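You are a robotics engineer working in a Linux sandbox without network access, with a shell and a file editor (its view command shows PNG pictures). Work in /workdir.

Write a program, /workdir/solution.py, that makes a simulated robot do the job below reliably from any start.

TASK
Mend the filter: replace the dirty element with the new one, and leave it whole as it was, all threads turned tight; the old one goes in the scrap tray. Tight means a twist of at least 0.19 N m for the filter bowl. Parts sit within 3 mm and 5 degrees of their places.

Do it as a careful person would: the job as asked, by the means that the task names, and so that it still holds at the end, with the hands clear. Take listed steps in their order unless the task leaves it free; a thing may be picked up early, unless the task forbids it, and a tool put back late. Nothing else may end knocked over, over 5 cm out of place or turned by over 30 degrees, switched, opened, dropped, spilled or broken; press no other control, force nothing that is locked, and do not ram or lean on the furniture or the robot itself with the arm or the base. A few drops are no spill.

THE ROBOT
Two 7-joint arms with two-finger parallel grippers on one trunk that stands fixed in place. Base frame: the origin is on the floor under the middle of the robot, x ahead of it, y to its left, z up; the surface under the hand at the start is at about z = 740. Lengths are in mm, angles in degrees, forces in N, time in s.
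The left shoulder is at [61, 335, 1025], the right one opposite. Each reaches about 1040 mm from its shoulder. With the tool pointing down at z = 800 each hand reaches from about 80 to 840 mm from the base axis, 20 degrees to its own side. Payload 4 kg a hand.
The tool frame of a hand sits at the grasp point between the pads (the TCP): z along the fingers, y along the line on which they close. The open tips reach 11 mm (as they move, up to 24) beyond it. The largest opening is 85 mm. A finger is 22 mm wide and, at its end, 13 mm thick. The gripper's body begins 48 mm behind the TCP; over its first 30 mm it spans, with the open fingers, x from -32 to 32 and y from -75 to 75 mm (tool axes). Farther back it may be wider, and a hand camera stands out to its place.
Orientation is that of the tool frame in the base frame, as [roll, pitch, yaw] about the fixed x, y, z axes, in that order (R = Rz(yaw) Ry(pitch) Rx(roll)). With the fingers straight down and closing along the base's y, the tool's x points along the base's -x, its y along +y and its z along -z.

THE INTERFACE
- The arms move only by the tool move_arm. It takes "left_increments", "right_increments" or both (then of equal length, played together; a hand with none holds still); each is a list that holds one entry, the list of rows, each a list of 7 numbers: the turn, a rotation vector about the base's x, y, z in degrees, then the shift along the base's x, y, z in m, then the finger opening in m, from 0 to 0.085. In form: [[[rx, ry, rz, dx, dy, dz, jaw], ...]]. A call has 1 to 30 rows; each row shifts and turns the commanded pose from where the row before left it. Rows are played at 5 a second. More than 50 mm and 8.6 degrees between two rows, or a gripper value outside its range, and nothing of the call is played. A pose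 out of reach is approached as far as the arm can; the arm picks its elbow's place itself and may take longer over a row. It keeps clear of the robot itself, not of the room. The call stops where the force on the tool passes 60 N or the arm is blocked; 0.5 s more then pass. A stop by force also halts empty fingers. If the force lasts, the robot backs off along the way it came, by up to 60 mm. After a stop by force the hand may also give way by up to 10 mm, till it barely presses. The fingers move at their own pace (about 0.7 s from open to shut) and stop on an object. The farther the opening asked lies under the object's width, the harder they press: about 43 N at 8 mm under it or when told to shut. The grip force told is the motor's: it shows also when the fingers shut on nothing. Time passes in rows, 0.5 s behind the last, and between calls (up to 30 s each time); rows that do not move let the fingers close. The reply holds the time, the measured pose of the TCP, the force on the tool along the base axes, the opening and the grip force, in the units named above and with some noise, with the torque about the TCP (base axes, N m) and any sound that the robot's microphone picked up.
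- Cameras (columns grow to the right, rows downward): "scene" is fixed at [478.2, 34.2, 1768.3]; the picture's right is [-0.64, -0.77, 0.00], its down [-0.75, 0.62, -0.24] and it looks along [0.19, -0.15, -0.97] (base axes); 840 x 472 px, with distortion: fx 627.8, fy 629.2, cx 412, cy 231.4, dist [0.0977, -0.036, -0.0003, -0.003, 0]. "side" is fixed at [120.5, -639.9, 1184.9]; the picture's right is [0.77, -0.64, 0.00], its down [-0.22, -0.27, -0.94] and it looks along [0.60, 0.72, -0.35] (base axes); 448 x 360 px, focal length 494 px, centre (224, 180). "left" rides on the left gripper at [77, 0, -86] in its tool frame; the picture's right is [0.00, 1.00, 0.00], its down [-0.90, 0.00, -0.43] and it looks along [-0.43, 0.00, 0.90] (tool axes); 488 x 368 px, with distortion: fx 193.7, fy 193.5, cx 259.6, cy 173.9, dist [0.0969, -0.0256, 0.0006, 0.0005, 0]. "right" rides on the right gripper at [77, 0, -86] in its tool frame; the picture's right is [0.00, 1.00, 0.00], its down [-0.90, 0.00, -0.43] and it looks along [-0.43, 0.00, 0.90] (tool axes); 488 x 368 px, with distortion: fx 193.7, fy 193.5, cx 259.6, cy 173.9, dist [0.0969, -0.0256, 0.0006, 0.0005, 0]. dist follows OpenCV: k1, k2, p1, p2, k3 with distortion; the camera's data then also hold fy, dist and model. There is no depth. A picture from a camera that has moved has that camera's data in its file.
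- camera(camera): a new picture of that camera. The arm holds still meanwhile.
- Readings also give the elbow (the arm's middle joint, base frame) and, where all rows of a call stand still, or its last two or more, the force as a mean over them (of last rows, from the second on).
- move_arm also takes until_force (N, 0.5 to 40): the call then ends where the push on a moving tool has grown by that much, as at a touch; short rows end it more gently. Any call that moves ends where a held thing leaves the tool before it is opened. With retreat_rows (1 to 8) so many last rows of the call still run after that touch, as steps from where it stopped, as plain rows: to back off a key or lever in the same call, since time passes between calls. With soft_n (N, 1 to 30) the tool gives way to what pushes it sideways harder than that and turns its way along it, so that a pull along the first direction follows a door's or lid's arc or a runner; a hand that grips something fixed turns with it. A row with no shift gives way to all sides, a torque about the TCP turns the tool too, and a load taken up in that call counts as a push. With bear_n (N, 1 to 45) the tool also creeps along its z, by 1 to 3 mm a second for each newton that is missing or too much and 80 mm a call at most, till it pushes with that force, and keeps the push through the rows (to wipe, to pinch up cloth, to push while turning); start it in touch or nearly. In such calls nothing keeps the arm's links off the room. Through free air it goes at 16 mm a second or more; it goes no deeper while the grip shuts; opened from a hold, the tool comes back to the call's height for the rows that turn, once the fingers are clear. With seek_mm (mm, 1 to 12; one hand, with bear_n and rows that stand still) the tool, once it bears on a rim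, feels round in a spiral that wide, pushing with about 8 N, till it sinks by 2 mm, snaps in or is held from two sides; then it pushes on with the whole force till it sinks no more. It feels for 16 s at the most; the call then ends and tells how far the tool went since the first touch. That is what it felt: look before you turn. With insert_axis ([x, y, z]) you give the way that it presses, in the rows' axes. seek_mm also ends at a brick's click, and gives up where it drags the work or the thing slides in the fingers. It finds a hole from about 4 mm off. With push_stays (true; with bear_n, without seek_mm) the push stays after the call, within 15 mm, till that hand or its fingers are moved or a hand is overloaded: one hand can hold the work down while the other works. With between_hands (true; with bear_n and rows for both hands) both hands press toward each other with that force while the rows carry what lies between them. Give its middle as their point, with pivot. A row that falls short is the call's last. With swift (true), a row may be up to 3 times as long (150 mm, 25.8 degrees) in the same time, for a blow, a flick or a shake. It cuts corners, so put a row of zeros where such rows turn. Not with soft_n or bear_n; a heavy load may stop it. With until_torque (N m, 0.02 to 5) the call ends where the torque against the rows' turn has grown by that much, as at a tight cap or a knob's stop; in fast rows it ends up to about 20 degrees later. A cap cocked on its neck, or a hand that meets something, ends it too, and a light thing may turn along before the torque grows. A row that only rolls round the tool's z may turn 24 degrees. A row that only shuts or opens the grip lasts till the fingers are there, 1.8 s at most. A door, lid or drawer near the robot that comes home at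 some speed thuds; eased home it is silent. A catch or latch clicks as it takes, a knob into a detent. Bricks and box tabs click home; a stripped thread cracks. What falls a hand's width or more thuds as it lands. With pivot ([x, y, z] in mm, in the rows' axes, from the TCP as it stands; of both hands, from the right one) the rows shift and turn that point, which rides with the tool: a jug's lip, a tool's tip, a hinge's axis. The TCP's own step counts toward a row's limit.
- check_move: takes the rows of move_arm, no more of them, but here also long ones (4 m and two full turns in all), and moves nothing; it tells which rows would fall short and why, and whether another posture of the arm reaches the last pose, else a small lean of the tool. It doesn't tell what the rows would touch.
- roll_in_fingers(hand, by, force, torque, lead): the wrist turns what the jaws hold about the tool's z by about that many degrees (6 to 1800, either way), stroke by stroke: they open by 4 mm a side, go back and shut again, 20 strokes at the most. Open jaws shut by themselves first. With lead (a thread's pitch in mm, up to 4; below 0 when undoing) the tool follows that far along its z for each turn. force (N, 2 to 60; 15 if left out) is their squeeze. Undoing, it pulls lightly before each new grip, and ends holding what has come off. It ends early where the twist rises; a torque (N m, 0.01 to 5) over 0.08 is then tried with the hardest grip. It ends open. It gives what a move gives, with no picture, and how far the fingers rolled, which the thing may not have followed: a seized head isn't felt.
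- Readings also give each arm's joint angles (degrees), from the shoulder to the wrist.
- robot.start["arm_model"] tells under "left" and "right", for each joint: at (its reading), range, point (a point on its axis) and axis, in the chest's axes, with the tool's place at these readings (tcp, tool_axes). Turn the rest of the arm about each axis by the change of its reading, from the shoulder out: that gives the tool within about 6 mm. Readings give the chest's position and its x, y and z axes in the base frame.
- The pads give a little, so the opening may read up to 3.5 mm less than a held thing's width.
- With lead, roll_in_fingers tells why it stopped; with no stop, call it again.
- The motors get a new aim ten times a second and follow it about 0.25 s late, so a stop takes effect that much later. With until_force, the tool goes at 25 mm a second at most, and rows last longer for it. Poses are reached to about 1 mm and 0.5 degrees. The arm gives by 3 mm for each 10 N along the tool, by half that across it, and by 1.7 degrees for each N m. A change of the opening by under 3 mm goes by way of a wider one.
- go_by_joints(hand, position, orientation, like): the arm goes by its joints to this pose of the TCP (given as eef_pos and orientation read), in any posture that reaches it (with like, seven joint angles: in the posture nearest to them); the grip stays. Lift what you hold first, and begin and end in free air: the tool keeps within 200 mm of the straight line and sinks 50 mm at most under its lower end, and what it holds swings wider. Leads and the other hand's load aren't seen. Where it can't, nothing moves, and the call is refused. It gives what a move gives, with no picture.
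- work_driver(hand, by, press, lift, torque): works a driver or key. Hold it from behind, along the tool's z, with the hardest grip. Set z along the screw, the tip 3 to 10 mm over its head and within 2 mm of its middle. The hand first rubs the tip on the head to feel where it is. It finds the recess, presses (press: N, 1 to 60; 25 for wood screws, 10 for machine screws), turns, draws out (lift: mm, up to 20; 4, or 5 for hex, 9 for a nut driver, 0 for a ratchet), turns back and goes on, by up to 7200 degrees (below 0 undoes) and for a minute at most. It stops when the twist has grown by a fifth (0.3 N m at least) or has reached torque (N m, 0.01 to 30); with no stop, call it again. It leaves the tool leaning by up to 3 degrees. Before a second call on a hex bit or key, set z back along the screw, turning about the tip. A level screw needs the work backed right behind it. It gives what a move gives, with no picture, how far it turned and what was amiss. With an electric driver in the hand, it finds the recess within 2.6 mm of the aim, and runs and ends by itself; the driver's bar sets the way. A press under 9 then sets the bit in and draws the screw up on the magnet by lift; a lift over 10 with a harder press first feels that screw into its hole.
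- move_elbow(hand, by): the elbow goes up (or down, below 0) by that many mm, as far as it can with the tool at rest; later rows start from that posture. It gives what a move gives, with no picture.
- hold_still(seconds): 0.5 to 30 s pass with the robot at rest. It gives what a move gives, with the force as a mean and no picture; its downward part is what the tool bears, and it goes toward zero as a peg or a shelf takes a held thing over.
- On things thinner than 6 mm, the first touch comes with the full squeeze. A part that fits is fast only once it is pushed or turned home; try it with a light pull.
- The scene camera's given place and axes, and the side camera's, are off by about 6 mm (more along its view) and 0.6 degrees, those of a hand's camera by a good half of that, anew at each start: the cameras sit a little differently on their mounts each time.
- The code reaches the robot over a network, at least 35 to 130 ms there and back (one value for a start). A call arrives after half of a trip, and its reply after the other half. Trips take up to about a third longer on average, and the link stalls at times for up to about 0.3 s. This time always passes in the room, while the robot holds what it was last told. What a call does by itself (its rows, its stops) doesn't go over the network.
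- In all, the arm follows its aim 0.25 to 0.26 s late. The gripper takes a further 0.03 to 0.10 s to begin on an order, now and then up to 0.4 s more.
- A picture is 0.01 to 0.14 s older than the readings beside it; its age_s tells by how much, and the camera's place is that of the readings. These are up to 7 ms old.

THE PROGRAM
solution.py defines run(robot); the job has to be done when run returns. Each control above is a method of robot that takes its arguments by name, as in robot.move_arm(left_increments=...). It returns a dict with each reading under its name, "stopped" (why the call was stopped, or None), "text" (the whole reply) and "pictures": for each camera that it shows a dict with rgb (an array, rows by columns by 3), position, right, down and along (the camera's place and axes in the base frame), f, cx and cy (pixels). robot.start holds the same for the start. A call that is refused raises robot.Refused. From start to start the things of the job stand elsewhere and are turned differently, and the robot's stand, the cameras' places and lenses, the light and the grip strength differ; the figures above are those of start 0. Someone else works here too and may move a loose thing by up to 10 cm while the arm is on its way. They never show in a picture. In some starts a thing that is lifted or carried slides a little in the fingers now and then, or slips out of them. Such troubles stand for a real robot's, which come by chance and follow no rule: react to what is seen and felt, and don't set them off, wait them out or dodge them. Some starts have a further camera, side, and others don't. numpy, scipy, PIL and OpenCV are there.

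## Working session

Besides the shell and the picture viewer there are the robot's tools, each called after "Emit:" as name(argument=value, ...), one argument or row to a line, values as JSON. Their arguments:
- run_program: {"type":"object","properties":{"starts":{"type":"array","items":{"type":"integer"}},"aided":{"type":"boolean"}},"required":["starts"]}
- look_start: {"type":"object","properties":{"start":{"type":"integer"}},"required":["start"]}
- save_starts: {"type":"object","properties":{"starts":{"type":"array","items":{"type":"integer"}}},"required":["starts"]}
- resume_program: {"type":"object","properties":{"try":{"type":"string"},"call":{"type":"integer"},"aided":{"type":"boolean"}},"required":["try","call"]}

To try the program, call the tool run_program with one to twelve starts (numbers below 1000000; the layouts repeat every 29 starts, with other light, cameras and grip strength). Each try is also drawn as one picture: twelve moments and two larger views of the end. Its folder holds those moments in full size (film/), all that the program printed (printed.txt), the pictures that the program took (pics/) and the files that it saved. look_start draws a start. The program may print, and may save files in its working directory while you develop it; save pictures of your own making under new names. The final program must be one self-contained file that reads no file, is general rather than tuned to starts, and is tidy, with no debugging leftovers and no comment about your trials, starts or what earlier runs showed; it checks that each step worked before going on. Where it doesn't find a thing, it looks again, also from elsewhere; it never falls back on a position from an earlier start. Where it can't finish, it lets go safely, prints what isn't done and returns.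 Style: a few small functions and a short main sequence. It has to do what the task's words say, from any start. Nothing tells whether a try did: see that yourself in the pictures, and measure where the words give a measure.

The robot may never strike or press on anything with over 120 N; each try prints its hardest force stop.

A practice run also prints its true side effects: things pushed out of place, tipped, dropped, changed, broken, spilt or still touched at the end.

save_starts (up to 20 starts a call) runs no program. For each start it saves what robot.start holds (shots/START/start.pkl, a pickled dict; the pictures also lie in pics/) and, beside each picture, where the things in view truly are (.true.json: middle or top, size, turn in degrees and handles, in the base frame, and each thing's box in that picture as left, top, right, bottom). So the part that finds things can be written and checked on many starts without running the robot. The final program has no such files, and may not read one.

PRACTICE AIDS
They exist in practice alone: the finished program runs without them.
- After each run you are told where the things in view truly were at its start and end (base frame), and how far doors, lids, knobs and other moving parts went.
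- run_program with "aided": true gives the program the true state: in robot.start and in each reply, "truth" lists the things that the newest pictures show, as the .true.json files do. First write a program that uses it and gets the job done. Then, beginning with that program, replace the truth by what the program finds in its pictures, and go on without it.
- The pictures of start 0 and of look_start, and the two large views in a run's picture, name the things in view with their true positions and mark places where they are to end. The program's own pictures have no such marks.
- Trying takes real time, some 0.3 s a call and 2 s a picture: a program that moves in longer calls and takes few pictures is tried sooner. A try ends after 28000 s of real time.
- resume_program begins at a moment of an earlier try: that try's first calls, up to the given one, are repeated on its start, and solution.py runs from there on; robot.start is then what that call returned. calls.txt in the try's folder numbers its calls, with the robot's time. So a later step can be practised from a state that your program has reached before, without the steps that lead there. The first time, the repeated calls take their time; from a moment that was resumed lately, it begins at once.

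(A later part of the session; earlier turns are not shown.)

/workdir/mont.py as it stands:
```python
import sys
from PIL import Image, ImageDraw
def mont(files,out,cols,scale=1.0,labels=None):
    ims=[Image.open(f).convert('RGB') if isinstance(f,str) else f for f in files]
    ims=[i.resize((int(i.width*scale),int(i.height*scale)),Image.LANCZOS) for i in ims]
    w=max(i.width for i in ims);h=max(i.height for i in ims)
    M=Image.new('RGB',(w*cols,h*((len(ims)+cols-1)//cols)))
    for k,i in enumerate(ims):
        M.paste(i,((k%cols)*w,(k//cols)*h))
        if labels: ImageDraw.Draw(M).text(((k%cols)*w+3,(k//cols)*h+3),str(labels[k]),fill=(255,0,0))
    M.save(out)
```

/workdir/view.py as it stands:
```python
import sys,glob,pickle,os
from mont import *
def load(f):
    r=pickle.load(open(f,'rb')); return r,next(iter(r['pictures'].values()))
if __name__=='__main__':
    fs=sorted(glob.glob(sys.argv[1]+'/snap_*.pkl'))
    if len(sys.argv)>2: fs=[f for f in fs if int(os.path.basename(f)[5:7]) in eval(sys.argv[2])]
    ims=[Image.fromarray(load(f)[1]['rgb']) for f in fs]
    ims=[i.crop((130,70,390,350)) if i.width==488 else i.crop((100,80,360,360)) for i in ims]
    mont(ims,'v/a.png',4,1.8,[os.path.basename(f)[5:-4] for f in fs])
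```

```bash
cd /workdir && sed -n 700,1040p solution.py
```

```text
                total = cost + self.best_stance(arm, part, grip, there)[0] + 40 * rank + (arm is not self.arm)
                yield total, Plan(cost, arm, grip, stance, goal, there.axis)

    def plan(self, part, place, arms):
        """The best way for one of the arms to pick the part and take it towards its place."""
        return min((option for arm in arms for option in self.plans(part, arm, place)), key=first)[1]

    def carrying_height(self, part, point):
        """The least height at which the held part safely clears all that is on its way to the point."""
        way = np.linspace(at_height(self.arm.tcp, 0), at_height(point, 0), 30)
        sweep = part.radius + 35 if tilt(self.arm.held) < 40 else np.inf
        tops = [rod[3] for rod in self.obstacles(part) if clearance(way, [rod]).min() < sweep]
        return max([BENCH + 20] + tops) + 16

    def end_grips(self, part):
        """A plan for each way to take a lying element by its ends and lay it in the open."""
        pose, hand, rods = self.poses[part], hand_points(part.length + 18), self.obstacles(part)
        grip = Pose(np.array([0, -part.length / 2, 12]), np.array([0.0, 1.0, 0.0]))
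        for arm, turn, lean in itertools.product(self.arms, (90, 270), (0, 20, -20, 35, -35)):
            yaw = nearest_turn(bearing(pose.axis) + turn, arm.yaw_for(pose.foot, 180))
            stance = Stance(middle(part, pose) - grip.foot[2] * tool_axes(yaw, lean)[:, 2], yaw, lean)
            yield Plan(self.cost(arm, stance, hand, rods), arm, grip, stance, self.in_the_open, pose.axis)

    def pushes(self, part):
        """(cost, arm, stance, direction) of each way to push a lying part along its length."""
        pose, rods = self.poses[part], self.obstacles(part)
        centre, walls = middle(part, pose), [rod for rod in rods if rod[3] > BENCH + 8]
        for arm, way, turn in itertools.product(self.arms, (0, 180), (0, 90, 180, 270)):
            angle = bearing(pose.axis) + way
            push = heading(angle)
            start = at_height(centre - (part.length / 2 + 22) * push, BENCH + 31)
            stance = Stance(start, nearest_turn(angle + turn, arm.yaw_for(start, 170)), 0)
            ahead = at_height(centre, BENCH + 8) + np.outer([20, 45, 70], push) + part.length / 2 * push
            cost = sum(self.cost(arm, stance._replace(tcp=start + far * push), hand_points(0), rods)
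                       for far in (0, 0, 35, 70))
            yield cost - np.minimum(clearance(ahead, walls), 40).sum(), arm, stance, push

    # ------------------------------------------------------------ handling

    def hover(self, arm, part, stance):
        pose = self.poses[part]
        top = middle(part, pose)[2] + half_height(part, pose.axis)
        arm.jaw = 85
        self.use(arm).travel(stance._replace(tcp=at_height(stance.tcp, max(top + 45, SEAT + 82))))

    def approach(self, part, place):
        """Hover over the part until a close look agrees with the last one; returns the plan for it."""
        for _ in range(8):
            guess = self.find(part)
            plan = self.plan(part, place, self.arms)
            with contextlib.suppress(OutOfReach):
                self.hover(plan.arm, part, plan.stance)
            pose = self.look_again(part, guess.foot)
            if not pose:
                plan.arm.failed.append(plan.stance)
                self.mirages.append(middle(part, guess))
            elif np.linalg.norm(middle(part, pose) - middle(part, guess)) < 15 and abs(pose.axis @ guess.axis) > 0.97:
                closer = self.plan(part, place, [plan.arm])
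                if abs(closer.stance.lean - plan.stance.lean) < 15 or closer.cost > BLOCKED:
                    self.mirages.clear()
                    return closer
        raise Lost(f"the {part.name} is not found at rest")

    def reach_down(self, arm, stance, opening):
        """Line the hand up over the stance and sink to it by touch."""
        above = stance._replace(tcp=at_height(stance.tcp, arm.tcp[2]))
        arm.travel(above)
        arm.jaw = opening
        arm.go(above, within=1.5)
        if arm.feel(stance.tcp[2] - arm.tcp[2]) and arm.tcp[2] > stance.tcp[2] + 4:
            arm.failed.append(stance)
            raise Trouble("the fingers met something on their way down")

    def pick(self, part, plan):
        arm, width = plan.arm, part.length if plan.grip.axis[1] > 0.9 else 2 * part.radius
        self.reach_down(arm, plan.stance, width + 18)
        arm.set_jaw(0)
        if abs(arm.read("grip_width") - width + 1) > 5:
            arm.failed.append(plan.stance)
            raise Trouble(f"the fingers missed the {part.name}")
        arm.grip, arm.origin = plan.grip, arm.stance
        if arm.feel(8, force=12):
            raise Trouble(f"the {part.name} does not lift")

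    def lift(self, part, height):
        """Raise the held part above this height, watching that it comes along."""
        arm = self.arm
        for _ in range(3):
            arm.move(max(0, height + part.grip_height - arm.tcp[2], height - arm.held.foot[2]), step=15, rests=2)
            arm.watch(part)
            if arm.grip.foot @ -arm.grip.axis > part.grip_height + 22:
                raise Trouble(f"the {part.name} hangs by its tip")
            if arm.held.foot[2] > height - 4:
                return

    def carry(self, part, place, axis):
        """Take the held part over the others and line it up above its place; returns its pose to be."""
        arm, point = self.arm, place(part, self.arm)
        wished, enough = (1.5, 5) if place == self.on_filter else (25, 30)
        clear = self.carrying_height(part, point)
        self.lift(part, clear)
        for _ in range(5):
            stance = self.best_stance(arm, part, arm.grip, resting(part, point, axis))[1]
            with contextlib.suppress(OutOfReach):
                arm.cross(stance._replace(tcp=stance.tcp + (clear - point[2]) * UP), step=20, within=1)
            point = place(part, arm, arm.watch(part))
            goal = resting(part, point, axis)
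            if apart(arm.held.foot, goal.foot) < wished and arm.held.axis @ axis > 0.997:
                break
        if apart(arm.held.foot, goal.foot) > enough or arm.held.axis @ axis < 0.98:
            raise Trouble(f"the {part.name} cannot be held over its place")
        return goal

    def is_down(self, part, goal):
        """Whether the held part, which has met something, is as low as its goal."""
        if self.arm.held.foot[2] > goal.foot[2] + 20:
            self.arm.watch(part)  # it may have slid in the fingers
        return self.arm.held.foot[2] <= goal.foot[2] + 20

    def put(self, part, place, axis):
        """Carry the held part to its place, lower it by touch and let go; returns how it is seen then."""
        arm, goal = self.arm, self.carry(part, place, axis)
        arm.feel(goal.foot[2] - arm.held.foot[2] - 20)
        if place == self.on_filter and not self.is_down(part, goal):
            arm.move(rests=3, bear_n=8, seek_mm=7, insert_axis=[0, 0, -1])
        if not self.is_down(part, goal):
            cells, room = self.bench
            room[apart(cells, goal.foot) < 60] = 0
            raise Trouble(f"something is in the way of the {part.name}")
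        arm.release()
        seen = self.look_again(part, goal.foot)
        self.poses[part] = seen or goal
        return seen

    def fetch(self, part, plan):
        """Take a lying element by its ends and lay it down in the open."""
        arm, point = plan.arm, plan.place(part, plan.arm)
        self.hover(arm, part, plan.stance)
        self.pick(part, plan)
        arm.travel(Stance(at_height(point, TRAVEL), arm.yaw_for(point, 180), 0))
        arm.feel(BENCH + 20 - arm.tcp[2])
        arm.release()

    def nudge(self, part):
        """Slide a lying part along its length."""
        _, arm, stance, push = min(self.pushes(part), key=first)
        self.hover(arm, part, stance)
        self.reach_down(arm, stance, 0)
        arm.play(np.zeros((16, 3)), 70 * push, rests=0, until_force=6)
        arm.play(np.zeros((1, 3)), -8 * push, rests=1)
        arm.release()

    def free(self, part, plan):
        """Move a lying part out from where the planned grip has no room; true if it was moved."""
        pose = self.poses[part]
        if tilt(pose) < 40:
            return False
        by_ends = part is not BOWL and min(self.end_grips(part), key=first)
        if (by_ends and by_ends.cost < min(plan.cost - 10, BLOCKED)
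                and apart(middle(part, pose), self.in_the_open(part, by_ends.arm)) > 40):
            self.fetch(part, by_ends)
        elif plan.cost > BLOCKED:
            self.nudge(part)
        else:
            return False
        self.look_again(part, self.arm.tcp)
        return True

    def bring(self, part, place, done):
        """Get the part to its place until done(pose) is seen to hold, whatever slips or is moved."""
        why, set_down = f"the {part.name} does not stay in its place", True
        for _ in range(14):
            try:
                if part is BOWL and place != self.on_filter and apart(self.find(part).foot, self.seat) < 6:
                    self.unscrew()
                    pose = self.put(part, place, UP)
                else:
                    plan = self.approach(part, place)
                    if done(self.poses[part]) and (set_down or plan.cost > BLOCKED / 2):
                        return
                    if self.free(part, plan):
                        continue
                    self.pick(part, plan)
                    set_down = part is BOWL  # an element that only fell into place is set down anew
                    pose = self.put(part, plan.place, plan.axis)
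                set_down = True
                if pose and done(pose):
                    return
            except Lost:
                raise
            except Trouble as trouble:
                why = trouble
                self.arm.let_go()
                self.look_again(part, self.arm.tcp)
        raise Trouble(why)

    # ------------------------------------------------------------ the thread

    def stroke_ends(self):
        return sorted(self.turner.yaw_for(self.seat, twist) for twist in (50, 50 + STROKE))

    def grasp_bowl(self, yaw):
        """Shut the fingers on the bowl where it stands on the filter."""
        arm = self.use(self.turner)
        stance = Stance(self.seat + (BOWL.grip_height + 4) * UP, yaw, 0)
        if np.linalg.norm(arm.tcp - stance.tcp) > 15:
            above = Stance(at_height(self.seat, TRAVEL - 4), arm.yaw_for(self.seat, EASY_TWIST), 0)
            arm.jaw = 75
            arm.travel(above)
            arm.raise_elbow()
            arm.go(above)
            if arm.feel(stance.tcp[2] - arm.tcp[2]):
                raise Trouble("the fingers met something above the bowl")
        arm.set_jaw(68)
        arm.move(turn=yaw - arm.yaw, rests=0)
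        arm.go(stance, within=1)
        arm.set_jaw(0)
        if abs(arm.read("grip_width") - 51) > 5:
            raise Trouble("the fingers missed the bowl")
        return arm

    def find_axis(self):
        """Feel the filter's axis by gripping the bowl crosswise, and set both hand cameras by it."""
        self.turner = min(self.arms, key=lambda arm: apart(arm.shoulder, self.seat))
        sightings = []
        for arm in sorted(self.arms, key=lambda arm: arm is self.turner):
            self.hover(arm, BOWL, self.plan(BOWL, self.on_filter, [arm]).stance)
            view = arm.view()
            score, pose = view.fit(BOWL, lambda x: Pose(self.seat + [*(2 * x), 0], UP), 2, rounds=2)
            self.seat = pose.foot
            score, pose = view.fit(BOWL, lambda x: Pose(self.seat + x, UP), 3, rounds=2)
            if score < 0.65:
                raise Trouble("the bowl is not seen from close by")
            sightings.append((arm, arm.axes, pose.foot))
        for _ in range(3):
            before = self.seat
            for turn in (90, 0):
                arm = self.grasp_bowl(self.stroke_ends()[0] + turn)
                across = arm.axes[:, 1]
                self.seat = at_height(self.seat + (arm.tcp - self.seat) @ across * across, SEAT)
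            if apart(self.seat, before) < 3:
                break
        for arm, axes, seen in sightings:
            arm.camera_shift = axes.T @ (self.seat - seen)
        self.poses[BOWL] = self.poses[DIRTY] = Pose(self.seat, UP)

    def unscrew(self):
        """Turn the bowl anticlockwise until a light pull lifts it; ends holding it."""
        for _ in range(9):
            arm = self.grasp_bowl(self.stroke_ends()[0])
            if arm.move(PITCH * STROKE / 360, STROKE):
                raise Trouble("the bowl does not turn")
            height = arm.tcp[2]
            arm.feel(9, force=6)
            if arm.tcp[2] > height + 5:
                arm.grip, arm.origin = Pose(np.array([0.0, 0.0, BOWL.grip_height]), -UP), arm.stance
                return
        raise Trouble("the bowl does not come off")

    def screw_down(self):
        """Turn the bowl clockwise until it stops, then tighten; true if it went far and is tight."""
        start = self.stroke_ends()[1]
        self.grasp_bowl(start - 90)
        angle = 0
        for stroke in range(9):
            arm = self.grasp_bowl(start)
            if stroke == 0:
                arm.feel(-8)
                arm.move(-1.5, rests=0)
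            stopped = arm.move(-PITCH * STROKE / 360, -STROKE, turn_step=15, rests=0, until_torque=0.2)
            angle += start - arm.yaw
            if stopped:
                break
        tight = angle > 720 and self.tighten(start - STROKE - 20)
        arm.release()
        return tight

    def tighten(self, last_yaw):
        """Turn the gripped bowl on in small steps until it is hard home; true if it is tight."""
        arm, torque = self.turner, 0
        for _ in range(30):
            arm.move(turn=-1.5, rests=2)
            torque = max(torque, arm.read("moment")[2])
            if torque > HOME_TORQUE or arm.yaw < last_yaw:
                break
        return torque > 1.4 * TIGHT

    # ------------------------------------------------------------ the steps

    def take_bowl_off(self):
        def set_aside(pose):
            room = clearance(pose.foot[None], self.obstacles(BOWL))[0]
            return tilt(pose) < 12 and pose.foot[2] < BENCH + 8 and room > 45
        self.bring(BOWL, self.in_the_open, set_aside)

    def scrap_dirty_element(self):
        def scrapped(pose):
            centre = middle(DIRTY, pose)
            inside = cv2.pointPolygonTest(cv2.boxPoints(self.tray), tuple(centre[:2]), True)
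            return inside > 12 and centre[2] < BENCH + 43
        self.bring(DIRTY, self.in_tray, scrapped)

    def seat_new_element(self):
        self.bring(NEW, self.on_filter, lambda pose: tilt(pose) < 12 and np.linalg.norm(pose.foot - self.seat) < 8)

    def put_bowl_on(self):
        def on_thread(pose):
            return tilt(pose) < 12 and apart(pose.foot, self.seat) < 6 and pose.foot[2] < SEAT + 18
        for attempt in range(3):
            if attempt:
                self.take_bowl_off()
                self.seat_new_element()
            self.bring(BOWL, self.on_filter, on_thread)
            if self.screw_down():
                return
        raise Trouble("the bowl does not screw down tight")

    def clear_hands(self):
        """Set down what is held and draw both hands back, as far as they can go."""
        for arm in self.arms:
            with contextlib.suppress(Trouble, self.robot.Refused):
                if not arm.parked:
                    arm.let_go()
                    arm.park()


def run(robot):
    job = Job(robot)
    steps = [job.survey, job.find_axis, job.take_bowl_off, job.scrap_dirty_element,
             job.seat_new_element, job.put_bowl_on]
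    try:
        while steps:
            steps[0]()
            steps.pop(0)
    except (Trouble, robot.Refused) as trouble:
        print(f"Not done: {', '.join(step.__name__.replace('_', ' ') for step in steps)} ({trouble})")
    job.clear_hands()
```

Emit:
run_program(
  starts=[200,201,202,203,204,205,206,207,208,209,210,211],
  aided=false,
)

```text
start 200: the program ran to its end; ended at 348 s after 191 calls; force stops 0; side effects: none; picture: runs/025_start200/film.png
truly, at the start (base frame, mm): new element middle [478.0, -99.0, 771.0], turned -110.0 degrees; filter bowl middle [585.0, -40.0, 824.0], turned -90.0 degrees; dirty element middle [585.0, -40.0, 811.0], turned -90.0 degrees; scrap tray top [595.0, 200.0, 744.0], turned -90.0 degrees; scrap tray middle [595.0, 200.0, 757.0], turned -90.0 degrees
truly, at the end (base frame, mm): new element middle [585.0, -40.0, 811.0], turned -115.0 degrees; filter bowl middle [585.0, -40.0, 824.0], turned -52.0 degrees; dirty element middle [589.0, 200.0, 775.0], turned -84.0 degrees; scrap tray top [595.0, 200.0, 744.0], turned -90.0 degrees; blue vee block middle [465.0, -660.0, 755.0], turned -84.0 degrees; scrap tray middle [595.0, 200.0, 757.0], turned -90.0 degrees; blue vee block middle [540.0, -660.0, 755.0], turned -94.0 degrees; blue vee block middle [465.0, -760.0, 755.0], turned -99.0 degrees; blue vee block middle [540.0, -760.0, 755.0], turned -78.0 degrees

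start 201: the program ran to its end; ended at 353 s after 193 calls; force stops 0; side effects: none; picture: runs/025_start201/film.png
truly, at the start (base frame, mm): new element middle [526.0, -219.0, 771.0], turned 29.0 degrees; filter bowl middle [585.0, -40.0, 824.0], turned -90.0 degrees; dirty element middle [585.0, -40.0, 811.0], turned -90.0 degrees; scrap tray top [595.0, 200.0, 744.0], turned -90.0 degrees; scrap tray middle [595.0, 200.0, 757.0], turned -90.0 degrees
truly, at the end (base frame, mm): new element middle [585.0, -40.0, 811.0], turned 28.0 degrees; filter bowl middle [585.0, -40.0, 824.0], turned -58.0 degrees; dirty element middle [602.0, 204.0, 775.0], turned -83.0 degrees; scrap tray top [595.0, 200.0, 744.0], turned -90.0 degrees; blue vee block middle [465.0, -660.0, 755.0], turned -84.0 degrees; scrap tray middle [595.0, 200.0, 757.0], turned -90.0 degrees; blue vee block middle [540.0, -660.0, 755.0], turned -94.0 degrees; blue vee block middle [465.0, -760.0, 755.0], turned -99.0 degrees; blue vee block middle [540.0, -760.0, 755.0], turned -78.0 degrees

start 202: the program ran to its end; ended at 391 s after 214 calls; force stops 0; side effects: none; picture: runs/025_start202/film.png
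truly, at the start (base frame, mm): new element middle [570.0, -235.0, 771.0], turned 80.0 degrees; filter bowl middle [585.0, -40.0, 824.0], turned -90.0 degrees; dirty element middle [585.0, -40.0, 811.0], turned -90.0 degrees; scrap tray top [595.0, 200.0, 744.0], turned -90.0 degrees; scrap tray middle [595.0, 200.0, 757.0], turned -90.0 degrees; leaflet middle [906.0, 41.0, 873.0], turned -75.0 degrees
truly, at the end (base frame, mm): new element middle [585.0, -40.0, 811.0], turned 84.0 degrees; filter bowl middle [585.0, -40.0, 824.0], turned -67.0 degrees; dirty element middle [581.0, 201.0, 775.0], turned -83.0 degrees; scrap tray top [595.0, 200.0, 744.0], turned -90.0 degrees; blue vee block middle [465.0, -660.0, 755.0], turned -84.0 degrees; scrap tray middle [595.0, 200.0, 757.0], turned -90.0 degrees; blue vee block middle [540.0, -660.0, 755.0], turned -94.0 degrees; blue vee block middle [465.0, -760.0, 755.0], turned -99.0 degrees; blue vee block middle [540.0, -760.0, 755.0], turned -78.0 degrees

start 203: the program ran to its end; ended at 385 s after 204 calls; force stops 0; side effects: none; picture: runs/025_start203/film.png
truly, at the start (base frame, mm): new element middle [577.0, -261.0, 771.0], turned -91.0 degrees; filter bowl middle [685.0, -40.0, 824.0], turned -90.0 degrees; dirty element middle [685.0, -40.0, 811.0], turned -90.0 degrees; scrap tray top [695.0, 200.0, 744.0], turned -90.0 degrees; scrap tray middle [695.0, 200.0, 757.0], turned -90.0 degrees
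truly, at the end (base frame, mm): new element middle [685.0, -41.0, 811.0], turned -90.0 degrees; filter bowl middle [685.0, -40.0, 824.0], turned -39.0 degrees; dirty element middle [701.0, 212.0, 775.0], turned -86.0 degrees; scrap tray top [695.0, 200.0, 744.0], turned -90.0 degrees; blue vee block middle [565.0, -660.0, 755.0], turned -84.0 degrees; scrap tray middle [695.0, 200.0, 757.0], turned -90.0 degrees; blue vee block middle [640.0, -660.0, 755.0], turned -94.0 degrees; blue vee block middle [565.0, -760.0, 755.0], turned -99.0 degrees; blue vee block middle [640.0, -760.0, 755.0], turned -78.0 degrees

start 204: the program ran to its end; ended at 402 s after 211 calls; force stops 0; side effects: none; picture: runs/025_start204/film.png
truly, at the start (base frame, mm): new element middle [568.0, -145.0, 771.0], turned 159.0 degrees; filter bowl middle [635.0, -40.0, 824.0], turned -90.0 degrees; dirty element middle [635.0, -40.0, 811.0], turned -90.0 degrees; scrap tray top [645.0, 200.0, 744.0], turned -90.0 degrees; scrap tray middle [645.0, 200.0, 757.0], turned -90.0 degrees
truly, at the end (base frame, mm): new element middle [635.0, -40.0, 811.0], turned 152.0 degrees; filter bowl middle [635.0, -40.0, 824.0], turned -55.0 degrees; dirty element middle [637.0, 206.0, 775.0], turned -84.0 degrees; scrap tray top [645.0, 200.0, 744.0], turned -90.0 degrees; blue vee block middle [515.0, -660.0, 755.0], turned -84.0 degrees; scrap tray middle [645.0, 200.0, 757.0], turned -90.0 degrees; blue vee block middle [590.0, -660.0, 755.0], turned -94.0 degrees; blue vee block middle [515.0, -760.0, 755.0], turned -99.0 degrees; blue vee block middle [590.0, -760.0, 755.0], turned -78.0 degrees

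start 205: the program ran to its end; ended at 394 s after 213 calls; force stops 0; side effects: none; picture: runs/025_start205/film.png
truly, at the start (base frame, mm): new element middle [678.0, -101.0, 771.0], turned -71.0 degrees; filter bowl middle [585.0, -40.0, 824.0], turned -90.0 degrees; dirty element middle [585.0, -40.0, 811.0], turned -90.0 degrees; scrap tray top [595.0, 200.0, 744.0], turned -90.0 degrees; scrap tray middle [595.0, 200.0, 757.0], turned -90.0 degrees; leaflet middle [860.0, -35.0, 873.0], turned -84.0 degrees
truly, at the end (base frame, mm): new element middle [585.0, -40.0, 811.0], turned -77.0 degrees; filter bowl middle [585.0, -40.0, 824.0], turned -43.0 degrees; dirty element middle [586.0, 199.0, 775.0], turned -84.0 degrees; scrap tray top [595.0, 200.0, 744.0], turned -90.0 degrees; blue vee block middle [465.0, -660.0, 755.0], turned -84.0 degrees; scrap tray middle [595.0, 200.0, 757.0], turned -90.0 degrees; blue vee block middle [540.0, -660.0, 755.0], turned -94.0 degrees; blue vee block middle [465.0, -760.0, 755.0], turned -99.0 degrees; blue vee block middle [540.0, -760.0, 755.0], turned -78.0 degrees

start 206: the program ran to its end; ended at 352 s after 191 calls; force stops 0; side effects: none; picture: runs/025_start206/film.png
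truly, at the start (base frame, mm): new element middle [537.0, 145.0, 771.0], turned -43.0 degrees; filter bowl middle [535.0, 60.0, 824.0], turned -90.0 degrees; dirty element middle [535.0, 60.0, 811.0], turned -90.0 degrees; scrap tray top [545.0, 300.0, 744.0], turned -90.0 degrees; scrap tray middle [545.0, 300.0, 757.0], turned -90.0 degrees
truly, at the end (base frame, mm): new element middle [535.0, 60.0, 811.0], turned -37.0 degrees; filter bowl middle [535.0, 60.0, 824.0], turned -41.0 degrees; dirty element middle [536.0, 284.0, 775.0], turned -95.0 degrees; scrap tray top [545.0, 300.0, 744.0], turned -90.0 degrees; blue vee block middle [415.0, -560.0, 755.0], turned -84.0 degrees; blue vee block middle [490.0, -560.0, 755.0], turned -94.0 degrees; scrap tray middle [545.0, 300.0, 757.0], turned -90.0 degrees; blue vee block middle [415.0, -660.0, 755.0], turned -99.0 degrees; blue vee block middle [490.0, -660.0, 755.0], turned -78.0 degrees

start 207: the program ran to its end; ended at 357 s after 189 calls; force stops 0; side effects: none; picture: runs/025_start207/film.png
truly, at the start (base frame, mm): new element middle [637.0, -134.0, 771.0], turned -27.0 degrees; filter bowl middle [585.0, -40.0, 824.0], turned -90.0 degrees; dirty element middle [585.0, -40.0, 811.0], turned -90.0 degrees; scrap tray top [595.0, 200.0, 744.0], turned -90.0 degrees; scrap tray middle [595.0, 200.0, 757.0], turned -90.0 degrees
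truly, at the end (base frame, mm): new element middle [585.0, -40.0, 811.0], turned -33.0 degrees; filter bowl middle [585.0, -40.0, 824.0], turned -45.0 degrees; dirty element middle [594.0, 189.0, 775.0], turned -85.0 degrees; scrap tray top [595.0, 200.0, 744.0], turned -90.0 degrees; blue vee block middle [465.0, -660.0, 755.0], turned -84.0 degrees; scrap tray middle [595.0, 200.0, 757.0], turned -90.0 degrees; blue vee block middle [540.0, -660.0, 755.0], turned -94.0 degrees; blue vee block middle [465.0, -760.0, 755.0], turned -99.0 degrees; blue vee block middle [540.0, -760.0, 755.0], turned -78.0 degrees

start 208: the program ran to its end; ended at 391 s after 212 calls; force stops 0; side effects: none; picture: runs/025_start208/film.png
truly, at the start (base frame, mm): new element middle [573.0, -132.0, 771.0], turned 66.0 degrees; filter bowl middle [585.0, -40.0, 824.0], turned -90.0 degrees; dirty element middle [585.0, -40.0, 811.0], turned -90.0 degrees; scrap tray top [595.0, 200.0, 744.0], turned -90.0 degrees; scrap tray middle [595.0, 200.0, 757.0], turned -90.0 degrees; leaflet middle [897.0, -159.0, 873.0], turned -75.0 degrees
truly, at the end (base frame, mm): new element middle [585.0, -40.0, 811.0], turned 79.0 degrees; filter bowl middle [585.0, -40.0, 824.0], turned -60.0 degrees; dirty element middle [600.0, 191.0, 760.0], turned 127.0 degrees; scrap tray top [595.0, 200.0, 744.0], turned -90.0 degrees; blue vee block middle [465.0, -660.0, 755.0], turned -84.0 degrees; scrap tray middle [595.0, 200.0, 757.0], turned -90.0 degrees; blue vee block middle [540.0, -660.0, 755.0], turned -94.0 degrees; blue vee block middle [465.0, -760.0, 755.0], turned -99.0 degrees; blue vee block middle [540.0, -760.0, 755.0], turned -78.0 degrees

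start 209: the program ran to its end; ended at 384 s after 204 calls; force stops 0; side effects: none; picture: runs/025_start209/film.png
truly, at the start (base frame, mm): new element middle [511.0, -182.0, 771.0], turned 12.0 degrees; filter bowl middle [585.0, 10.0, 824.0], turned -90.0 degrees; dirty element middle [585.0, 10.0, 811.0], turned -90.0 degrees; scrap tray top [595.0, 250.0, 744.0], turned -90.0 degrees; scrap tray middle [595.0, 250.0, 757.0], turned -90.0 degrees
truly, at the end (base frame, mm): new element middle [585.0, 9.0, 811.0], turned 13.0 degrees; filter bowl middle [585.0, 10.0, 824.0], turned -44.0 degrees; dirty element middle [594.0, 251.0, 775.0], turned -97.0 degrees; scrap tray top [595.0, 250.0, 744.0], turned -90.0 degrees; blue vee block middle [465.0, -610.0, 755.0], turned -84.0 degrees; blue vee block middle [540.0, -610.0, 755.0], turned -94.0 degrees; scrap tray middle [595.0, 250.0, 757.0], turned -90.0 degrees; blue vee block middle [465.0, -710.0, 755.0], turned -99.0 degrees; blue vee block middle [540.0, -710.0, 755.0], turned -78.0 degrees

start 210: the program ran to its end; ended at 405 s after 215 calls; force stops 0; side effects: none; picture: runs/025_start210/film.png
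truly, at the start (base frame, mm): new element middle [479.0, -115.0, 771.0], turned 71.0 degrees; filter bowl middle [585.0, -40.0, 824.0], turned -90.0 degrees; dirty element middle [585.0, -40.0, 811.0], turned -90.0 degrees; scrap tray top [595.0, 200.0, 744.0], turned -90.0 degrees; scrap tray middle [595.0, 200.0, 757.0], turned -90.0 degrees
truly, at the end (base frame, mm): new element middle [585.0, -40.0, 811.0], turned 67.0 degrees; filter bowl middle [585.0, -40.0, 824.0], turned -46.0 degrees; dirty element middle [583.0, 194.0, 775.0], turned -85.0 degrees; scrap tray top [595.0, 200.0, 744.0], turned -90.0 degrees; blue vee block middle [465.0, -660.0, 755.0], turned -84.0 degrees; scrap tray middle [595.0, 200.0, 757.0], turned -90.0 degrees; blue vee block middle [540.0, -660.0, 755.0], turned -94.0 degrees; blue vee block middle [465.0, -760.0, 755.0], turned -99.0 degrees; blue vee block middle [540.0, -760.0, 755.0], turned -78.0 degrees

start 211: the program ran to its end; ended at 399 s after 214 calls; force stops 0; side effects: none; picture: runs/025_start211/film.png
truly, at the start (base frame, mm): new element middle [647.0, -58.0, 771.0], turned -87.0 degrees; filter bowl middle [535.0, 60.0, 824.0], turned -90.0 degrees; dirty element middle [535.0, 60.0, 811.0], turned -90.0 degrees; scrap tray top [545.0, 300.0, 744.0], turned -90.0 degrees; scrap tray middle [545.0, 300.0, 757.0], turned -90.0 degrees
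truly, at the end (base frame, mm): new element middle [535.0, 60.0, 811.0], turned -85.0 degrees; filter bowl middle [535.0, 60.0, 824.0], turned -52.0 degrees; dirty element middle [541.0, 303.0, 775.0], turned -94.0 degrees; scrap tray top [545.0, 300.0, 744.0], turned -90.0 degrees; blue vee block middle [415.0, -560.0, 755.0], turned -84.0 degrees; blue vee block middle [490.0, -560.0, 755.0], turned -94.0 degrees; scrap tray middle [545.0, 300.0, 757.0], turned -90.0 degrees; blue vee block middle [415.0, -660.0, 755.0], turned -99.0 degrees; blue vee block middle [490.0, -660.0, 755.0], turned -78.0 degrees
```

```bash
cd /workdir && for d in runs/025_*; do echo "$d printed: $(wc -c < $d/printed.txt)"; done; cat slips.py; echo; cat runs/025_start208/calls.txt | cut -c1-170 | sed -n 60,135p
```

```text
runs/025_start200 printed: 0
runs/025_start201 printed: 0
runs/025_start202 printed: 0
runs/025_start203 printed: 0
runs/025_start204 printed: 0
runs/025_start205 printed: 0
runs/025_start206 printed: 0
runs/025_start207 printed: 0
runs/025_start208 printed: 0
runs/025_start209 printed: 0
runs/025_start210 printed: 0
runs/025_start211 printed: 0
import glob,re,sys
for f in sorted(glob.glob(sys.argv[1]+'/log.txt')):
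    L=open(f).read().split('\n')
    for i,l in enumerate(L):
        if 'TROUBLE' in l and ('slipped' in l or 'hangs' in l) and not any('SABOT' in x for x in L[max(0,i-3):i]):
            j=max(k for k in range(i) if '> pick' in L[k] or '> unscrew' in L[k])
            print(f[5:-8],l[11:60]); 
            for m in L[j-1:i]:
                if 'pic ' not in m: print('    ',re.sub(r' (Mz|j)=\S+| el=\S+','',m)[:125])
            sp=[x for x in L[i:i+12] if '> spot' in x]
            if sp: print('    ',sp[0][:130])

60 104.1 s move_arm
61 108.0 s move_arm
62 109.3 s move_arm
63 110.5 s move_arm
64 114.2 s move_arm
65 115.4 s move_arm
66 116.6 s move_arm
67 117.7 s move_arm
68 119.1 s move_arm
69 123.0 s move_arm
70 124.1 s move_arm
71 125.3 s move_arm
72 129.1 s move_arm
73 130.2 s move_arm
74 132.1 s move_arm
75 136.0 s move_arm
76 137.2 s move_arm
77 139.2 s move_arm
78 139.3 s camera
79 143.6 s move_arm
80 143.6 s camera
81 151.7 s move_arm
82 153.1 s move_arm
83 154.7 s move_arm
84 155.8 s move_arm
85 155.9 s camera
86 160.2 s move_arm
87 163.8 s move_arm
88 165.6 s move_arm
89 166.7 s move_arm
90 167.9 s move_arm
91 169.4 s move_arm
92 171.4 s move_arm
93 171.4 s camera
94 175.1 s move_arm
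95 176.3 s move_arm
96 180.1 s move_arm
97 181.4 s move_arm
98 182.4 s move_arm
99 184.0 s move_arm
100 184.0 s camera
101 187.1 s move_arm
102 188.0 s move_arm
103 189.6 s move_arm
104 189.7 s camera
105 193.1 s move_arm
106 194.7 s move_arm
107 196.6 s move_arm
108 198.0 s move_arm
109 198.1 s camera
110 200.7 s move_arm
111 205.8 s move_arm
112 207.2 s move_arm
113 208.2 s move_arm
114 210.8 s move_arm
115 210.8 s camera
116 213.2 s move_arm
117 214.7 s move_arm
118 216.1 s move_arm
119 217.2 s move_arm
120 217.3 s camera
121 223.7 s move_arm
122 225.1 s move_arm
123 226.7 s move_arm
124 228.0 s move_arm
125 228.1 s camera
126 232.7 s move_arm
127 233.7 s move_arm
128 235.1 s move_arm
129 236.7 s move_arm
130 238.0 s move_arm
131 238.1 s camera
132 240.5 s move_arm
133 245.3 s move_arm
134 246.7 s move_arm
135 247.7 s move_arm
```

View /workdir/runs/025_start208/film.png

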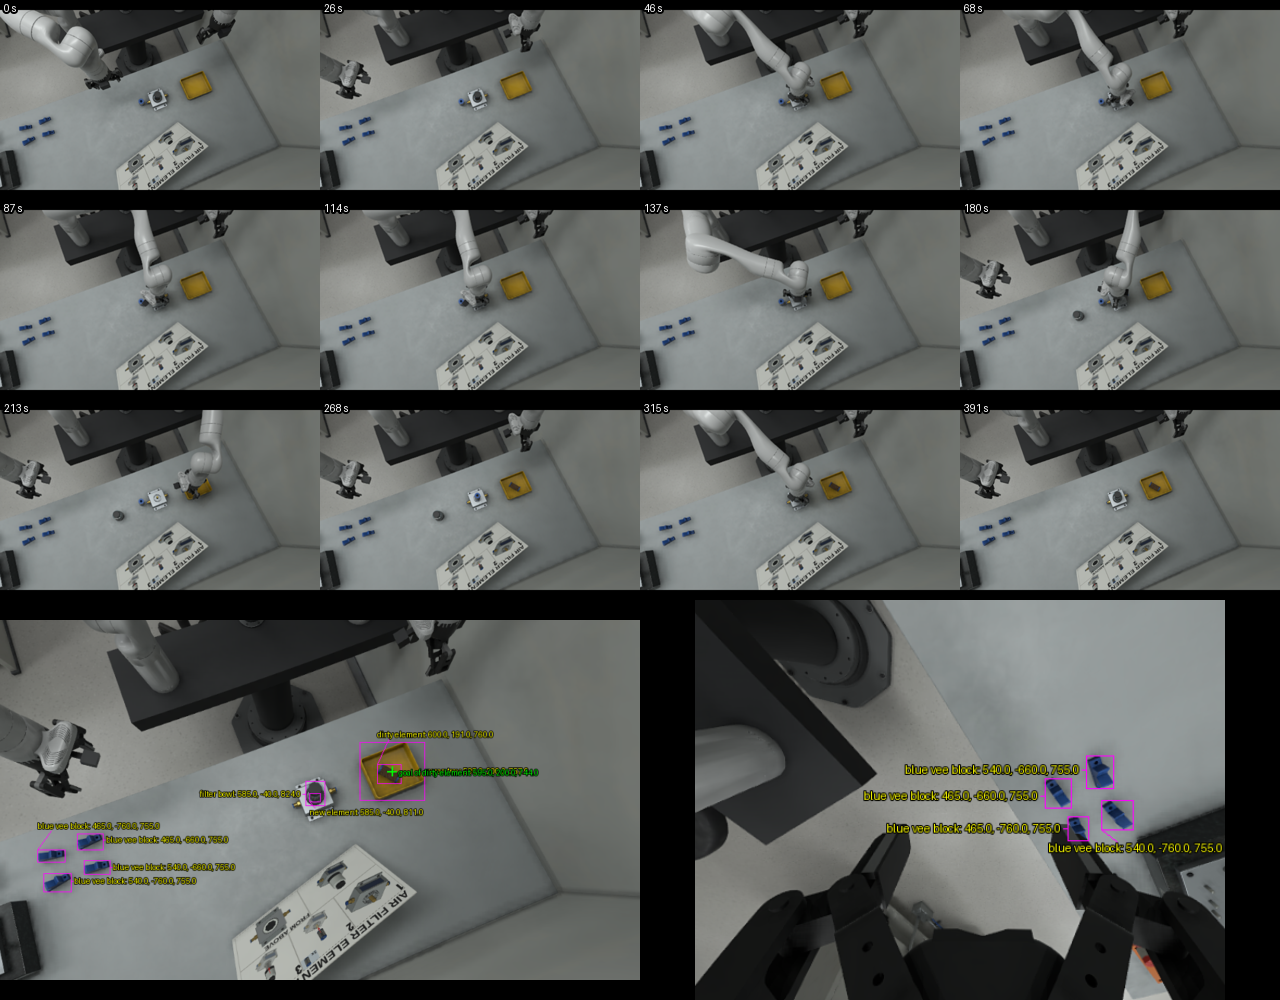

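```bash
cd /workdir && cat ov.py | head -40; ls runs/025_start208/pics | grep png; for d in runs/025_*; do echo "$d: $(ls $d/pics | grep png | sed 's/[0-9]*_//; s/.png//' | cut -c1 | tr -d '\n')"; done
```

```text
import sys,glob,pickle,os
from mont import *
from view import load
fs=sorted(glob.glob(sys.argv[1]+'/snap_*.pkl'))
if len(sys.argv)>2: fs=[f for f in fs if int(os.path.basename(f)[5:7]) in eval(sys.argv[2])]
ims=[Image.fromarray(load(f)[1]['rgb']) for f in fs]
mont(ims,'v/a.png',int(sys.argv[3]) if len(sys.argv)>3 else 3,float(sys.argv[4]) if len(sys.argv)>4 else 1.0,[os.path.basename(f)[5:-4] for f in fs])
000_left.png
000_right.png
000_scene.png
000_side.png
014_scene.png
020_left.png
025_right.png
098_right.png
100_right.png
106_right.png
116_left.png
124_left.png
129_left.png
134_left.png
141_left.png
147_left.png
153_left.png
160_left.png
166_left.png
170_left.png
175_left.png
181_right.png
189_right.png
192_right.png
198_right.png
runs/025_start200: lrssslrrrrllllllllrrrr
runs/025_start201: lrssslrrrrllllrrrrrrrr
runs/025_start202: lrssslrrrrllllrrrrrrsrrrr
runs/025_start203: lrssslrrrrllllrrrrrrrrrr
runs/025_start204: lrssslrrrrllllllllrrrr
runs/025_start205: lrssslrrrrllllrrrrrrrr
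runs/025_start206: lrsssrllllllllllllllll
runs/025_start207: lrssslrrrrllllrrrrrrrr
runs/025_start208: lrssslrrrrlllllllllllrrrr
runs/025_start209: lrssslrllllllllllllllll
runs/025_start210: lrssslrrrrlllllllllrrrr
runs/025_start211: lrsssrlllllllllrrrrrrrr
```

```bash
cd /workdir && cat > sheet.py <<'E'
import sys,glob,os
from PIL import Image
from mont import mont
fs=[f for f in sorted(glob.glob(sys.argv[1]+'/pics/*.png')) if not os.path.basename(f).startswith('000')]
if len(sys.argv)>2 and sys.argv[2]!='all': fs=fs[slice(*eval(sys.argv[2]))]
ims=[Image.open(f).convert('RGB') for f in fs]
ims=[i if i.width<600 else i.resize((488,274)) for i in ims]
mont(ims,sys.argv[5] if len(sys.argv)>5 else 'v/a.png',int(sys.argv[3]) if len(sys.argv)>3 else 4,float(sys.argv[4]) if len(sys.argv)>4 else 0.8,[os.path.basename(f)[:-4] for f in fs])
E
python3 sheet.py runs/025_start208 "(6,17)" 4 0.8
```

```text
(no output)
```

View /workdir/v/a.png

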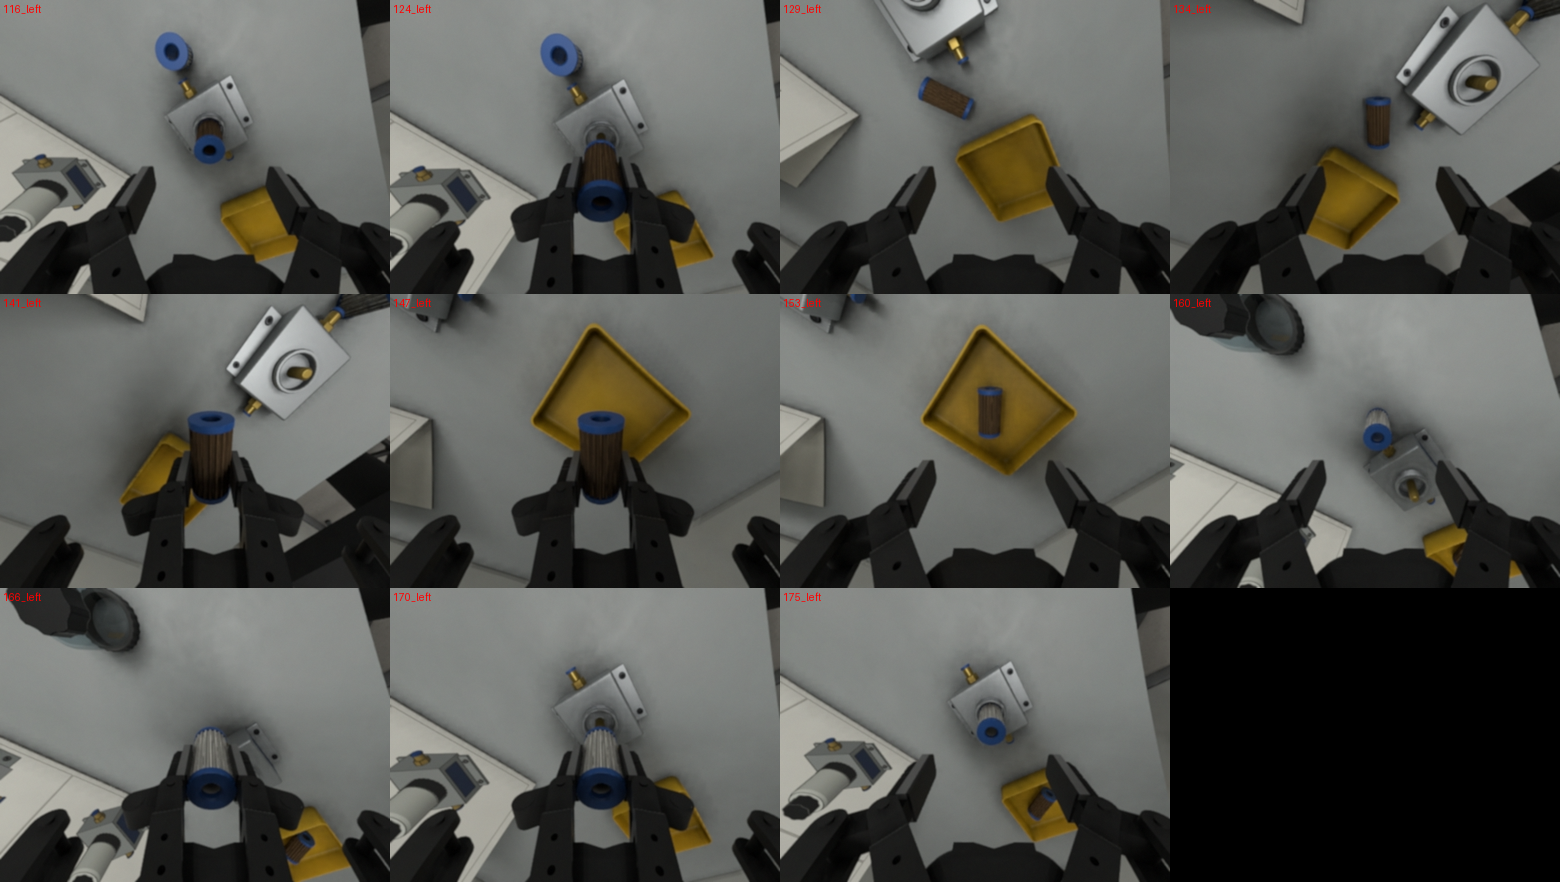

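```bash
cd /workdir && python3 sheet.py runs/025_start202 "(3,30)" 6 0.55 v/a.png; python3 sheet.py runs/025_start203 "(3,30)" 6 0.55 v/b.png; python3 sheet.py runs/025_start209 "(3,30)" 6 0.55 v/c.png; python3 sheet.py runs/025_start210 "(3,30)" 6 0.55 v/d.png
```

```text
(no output)
```

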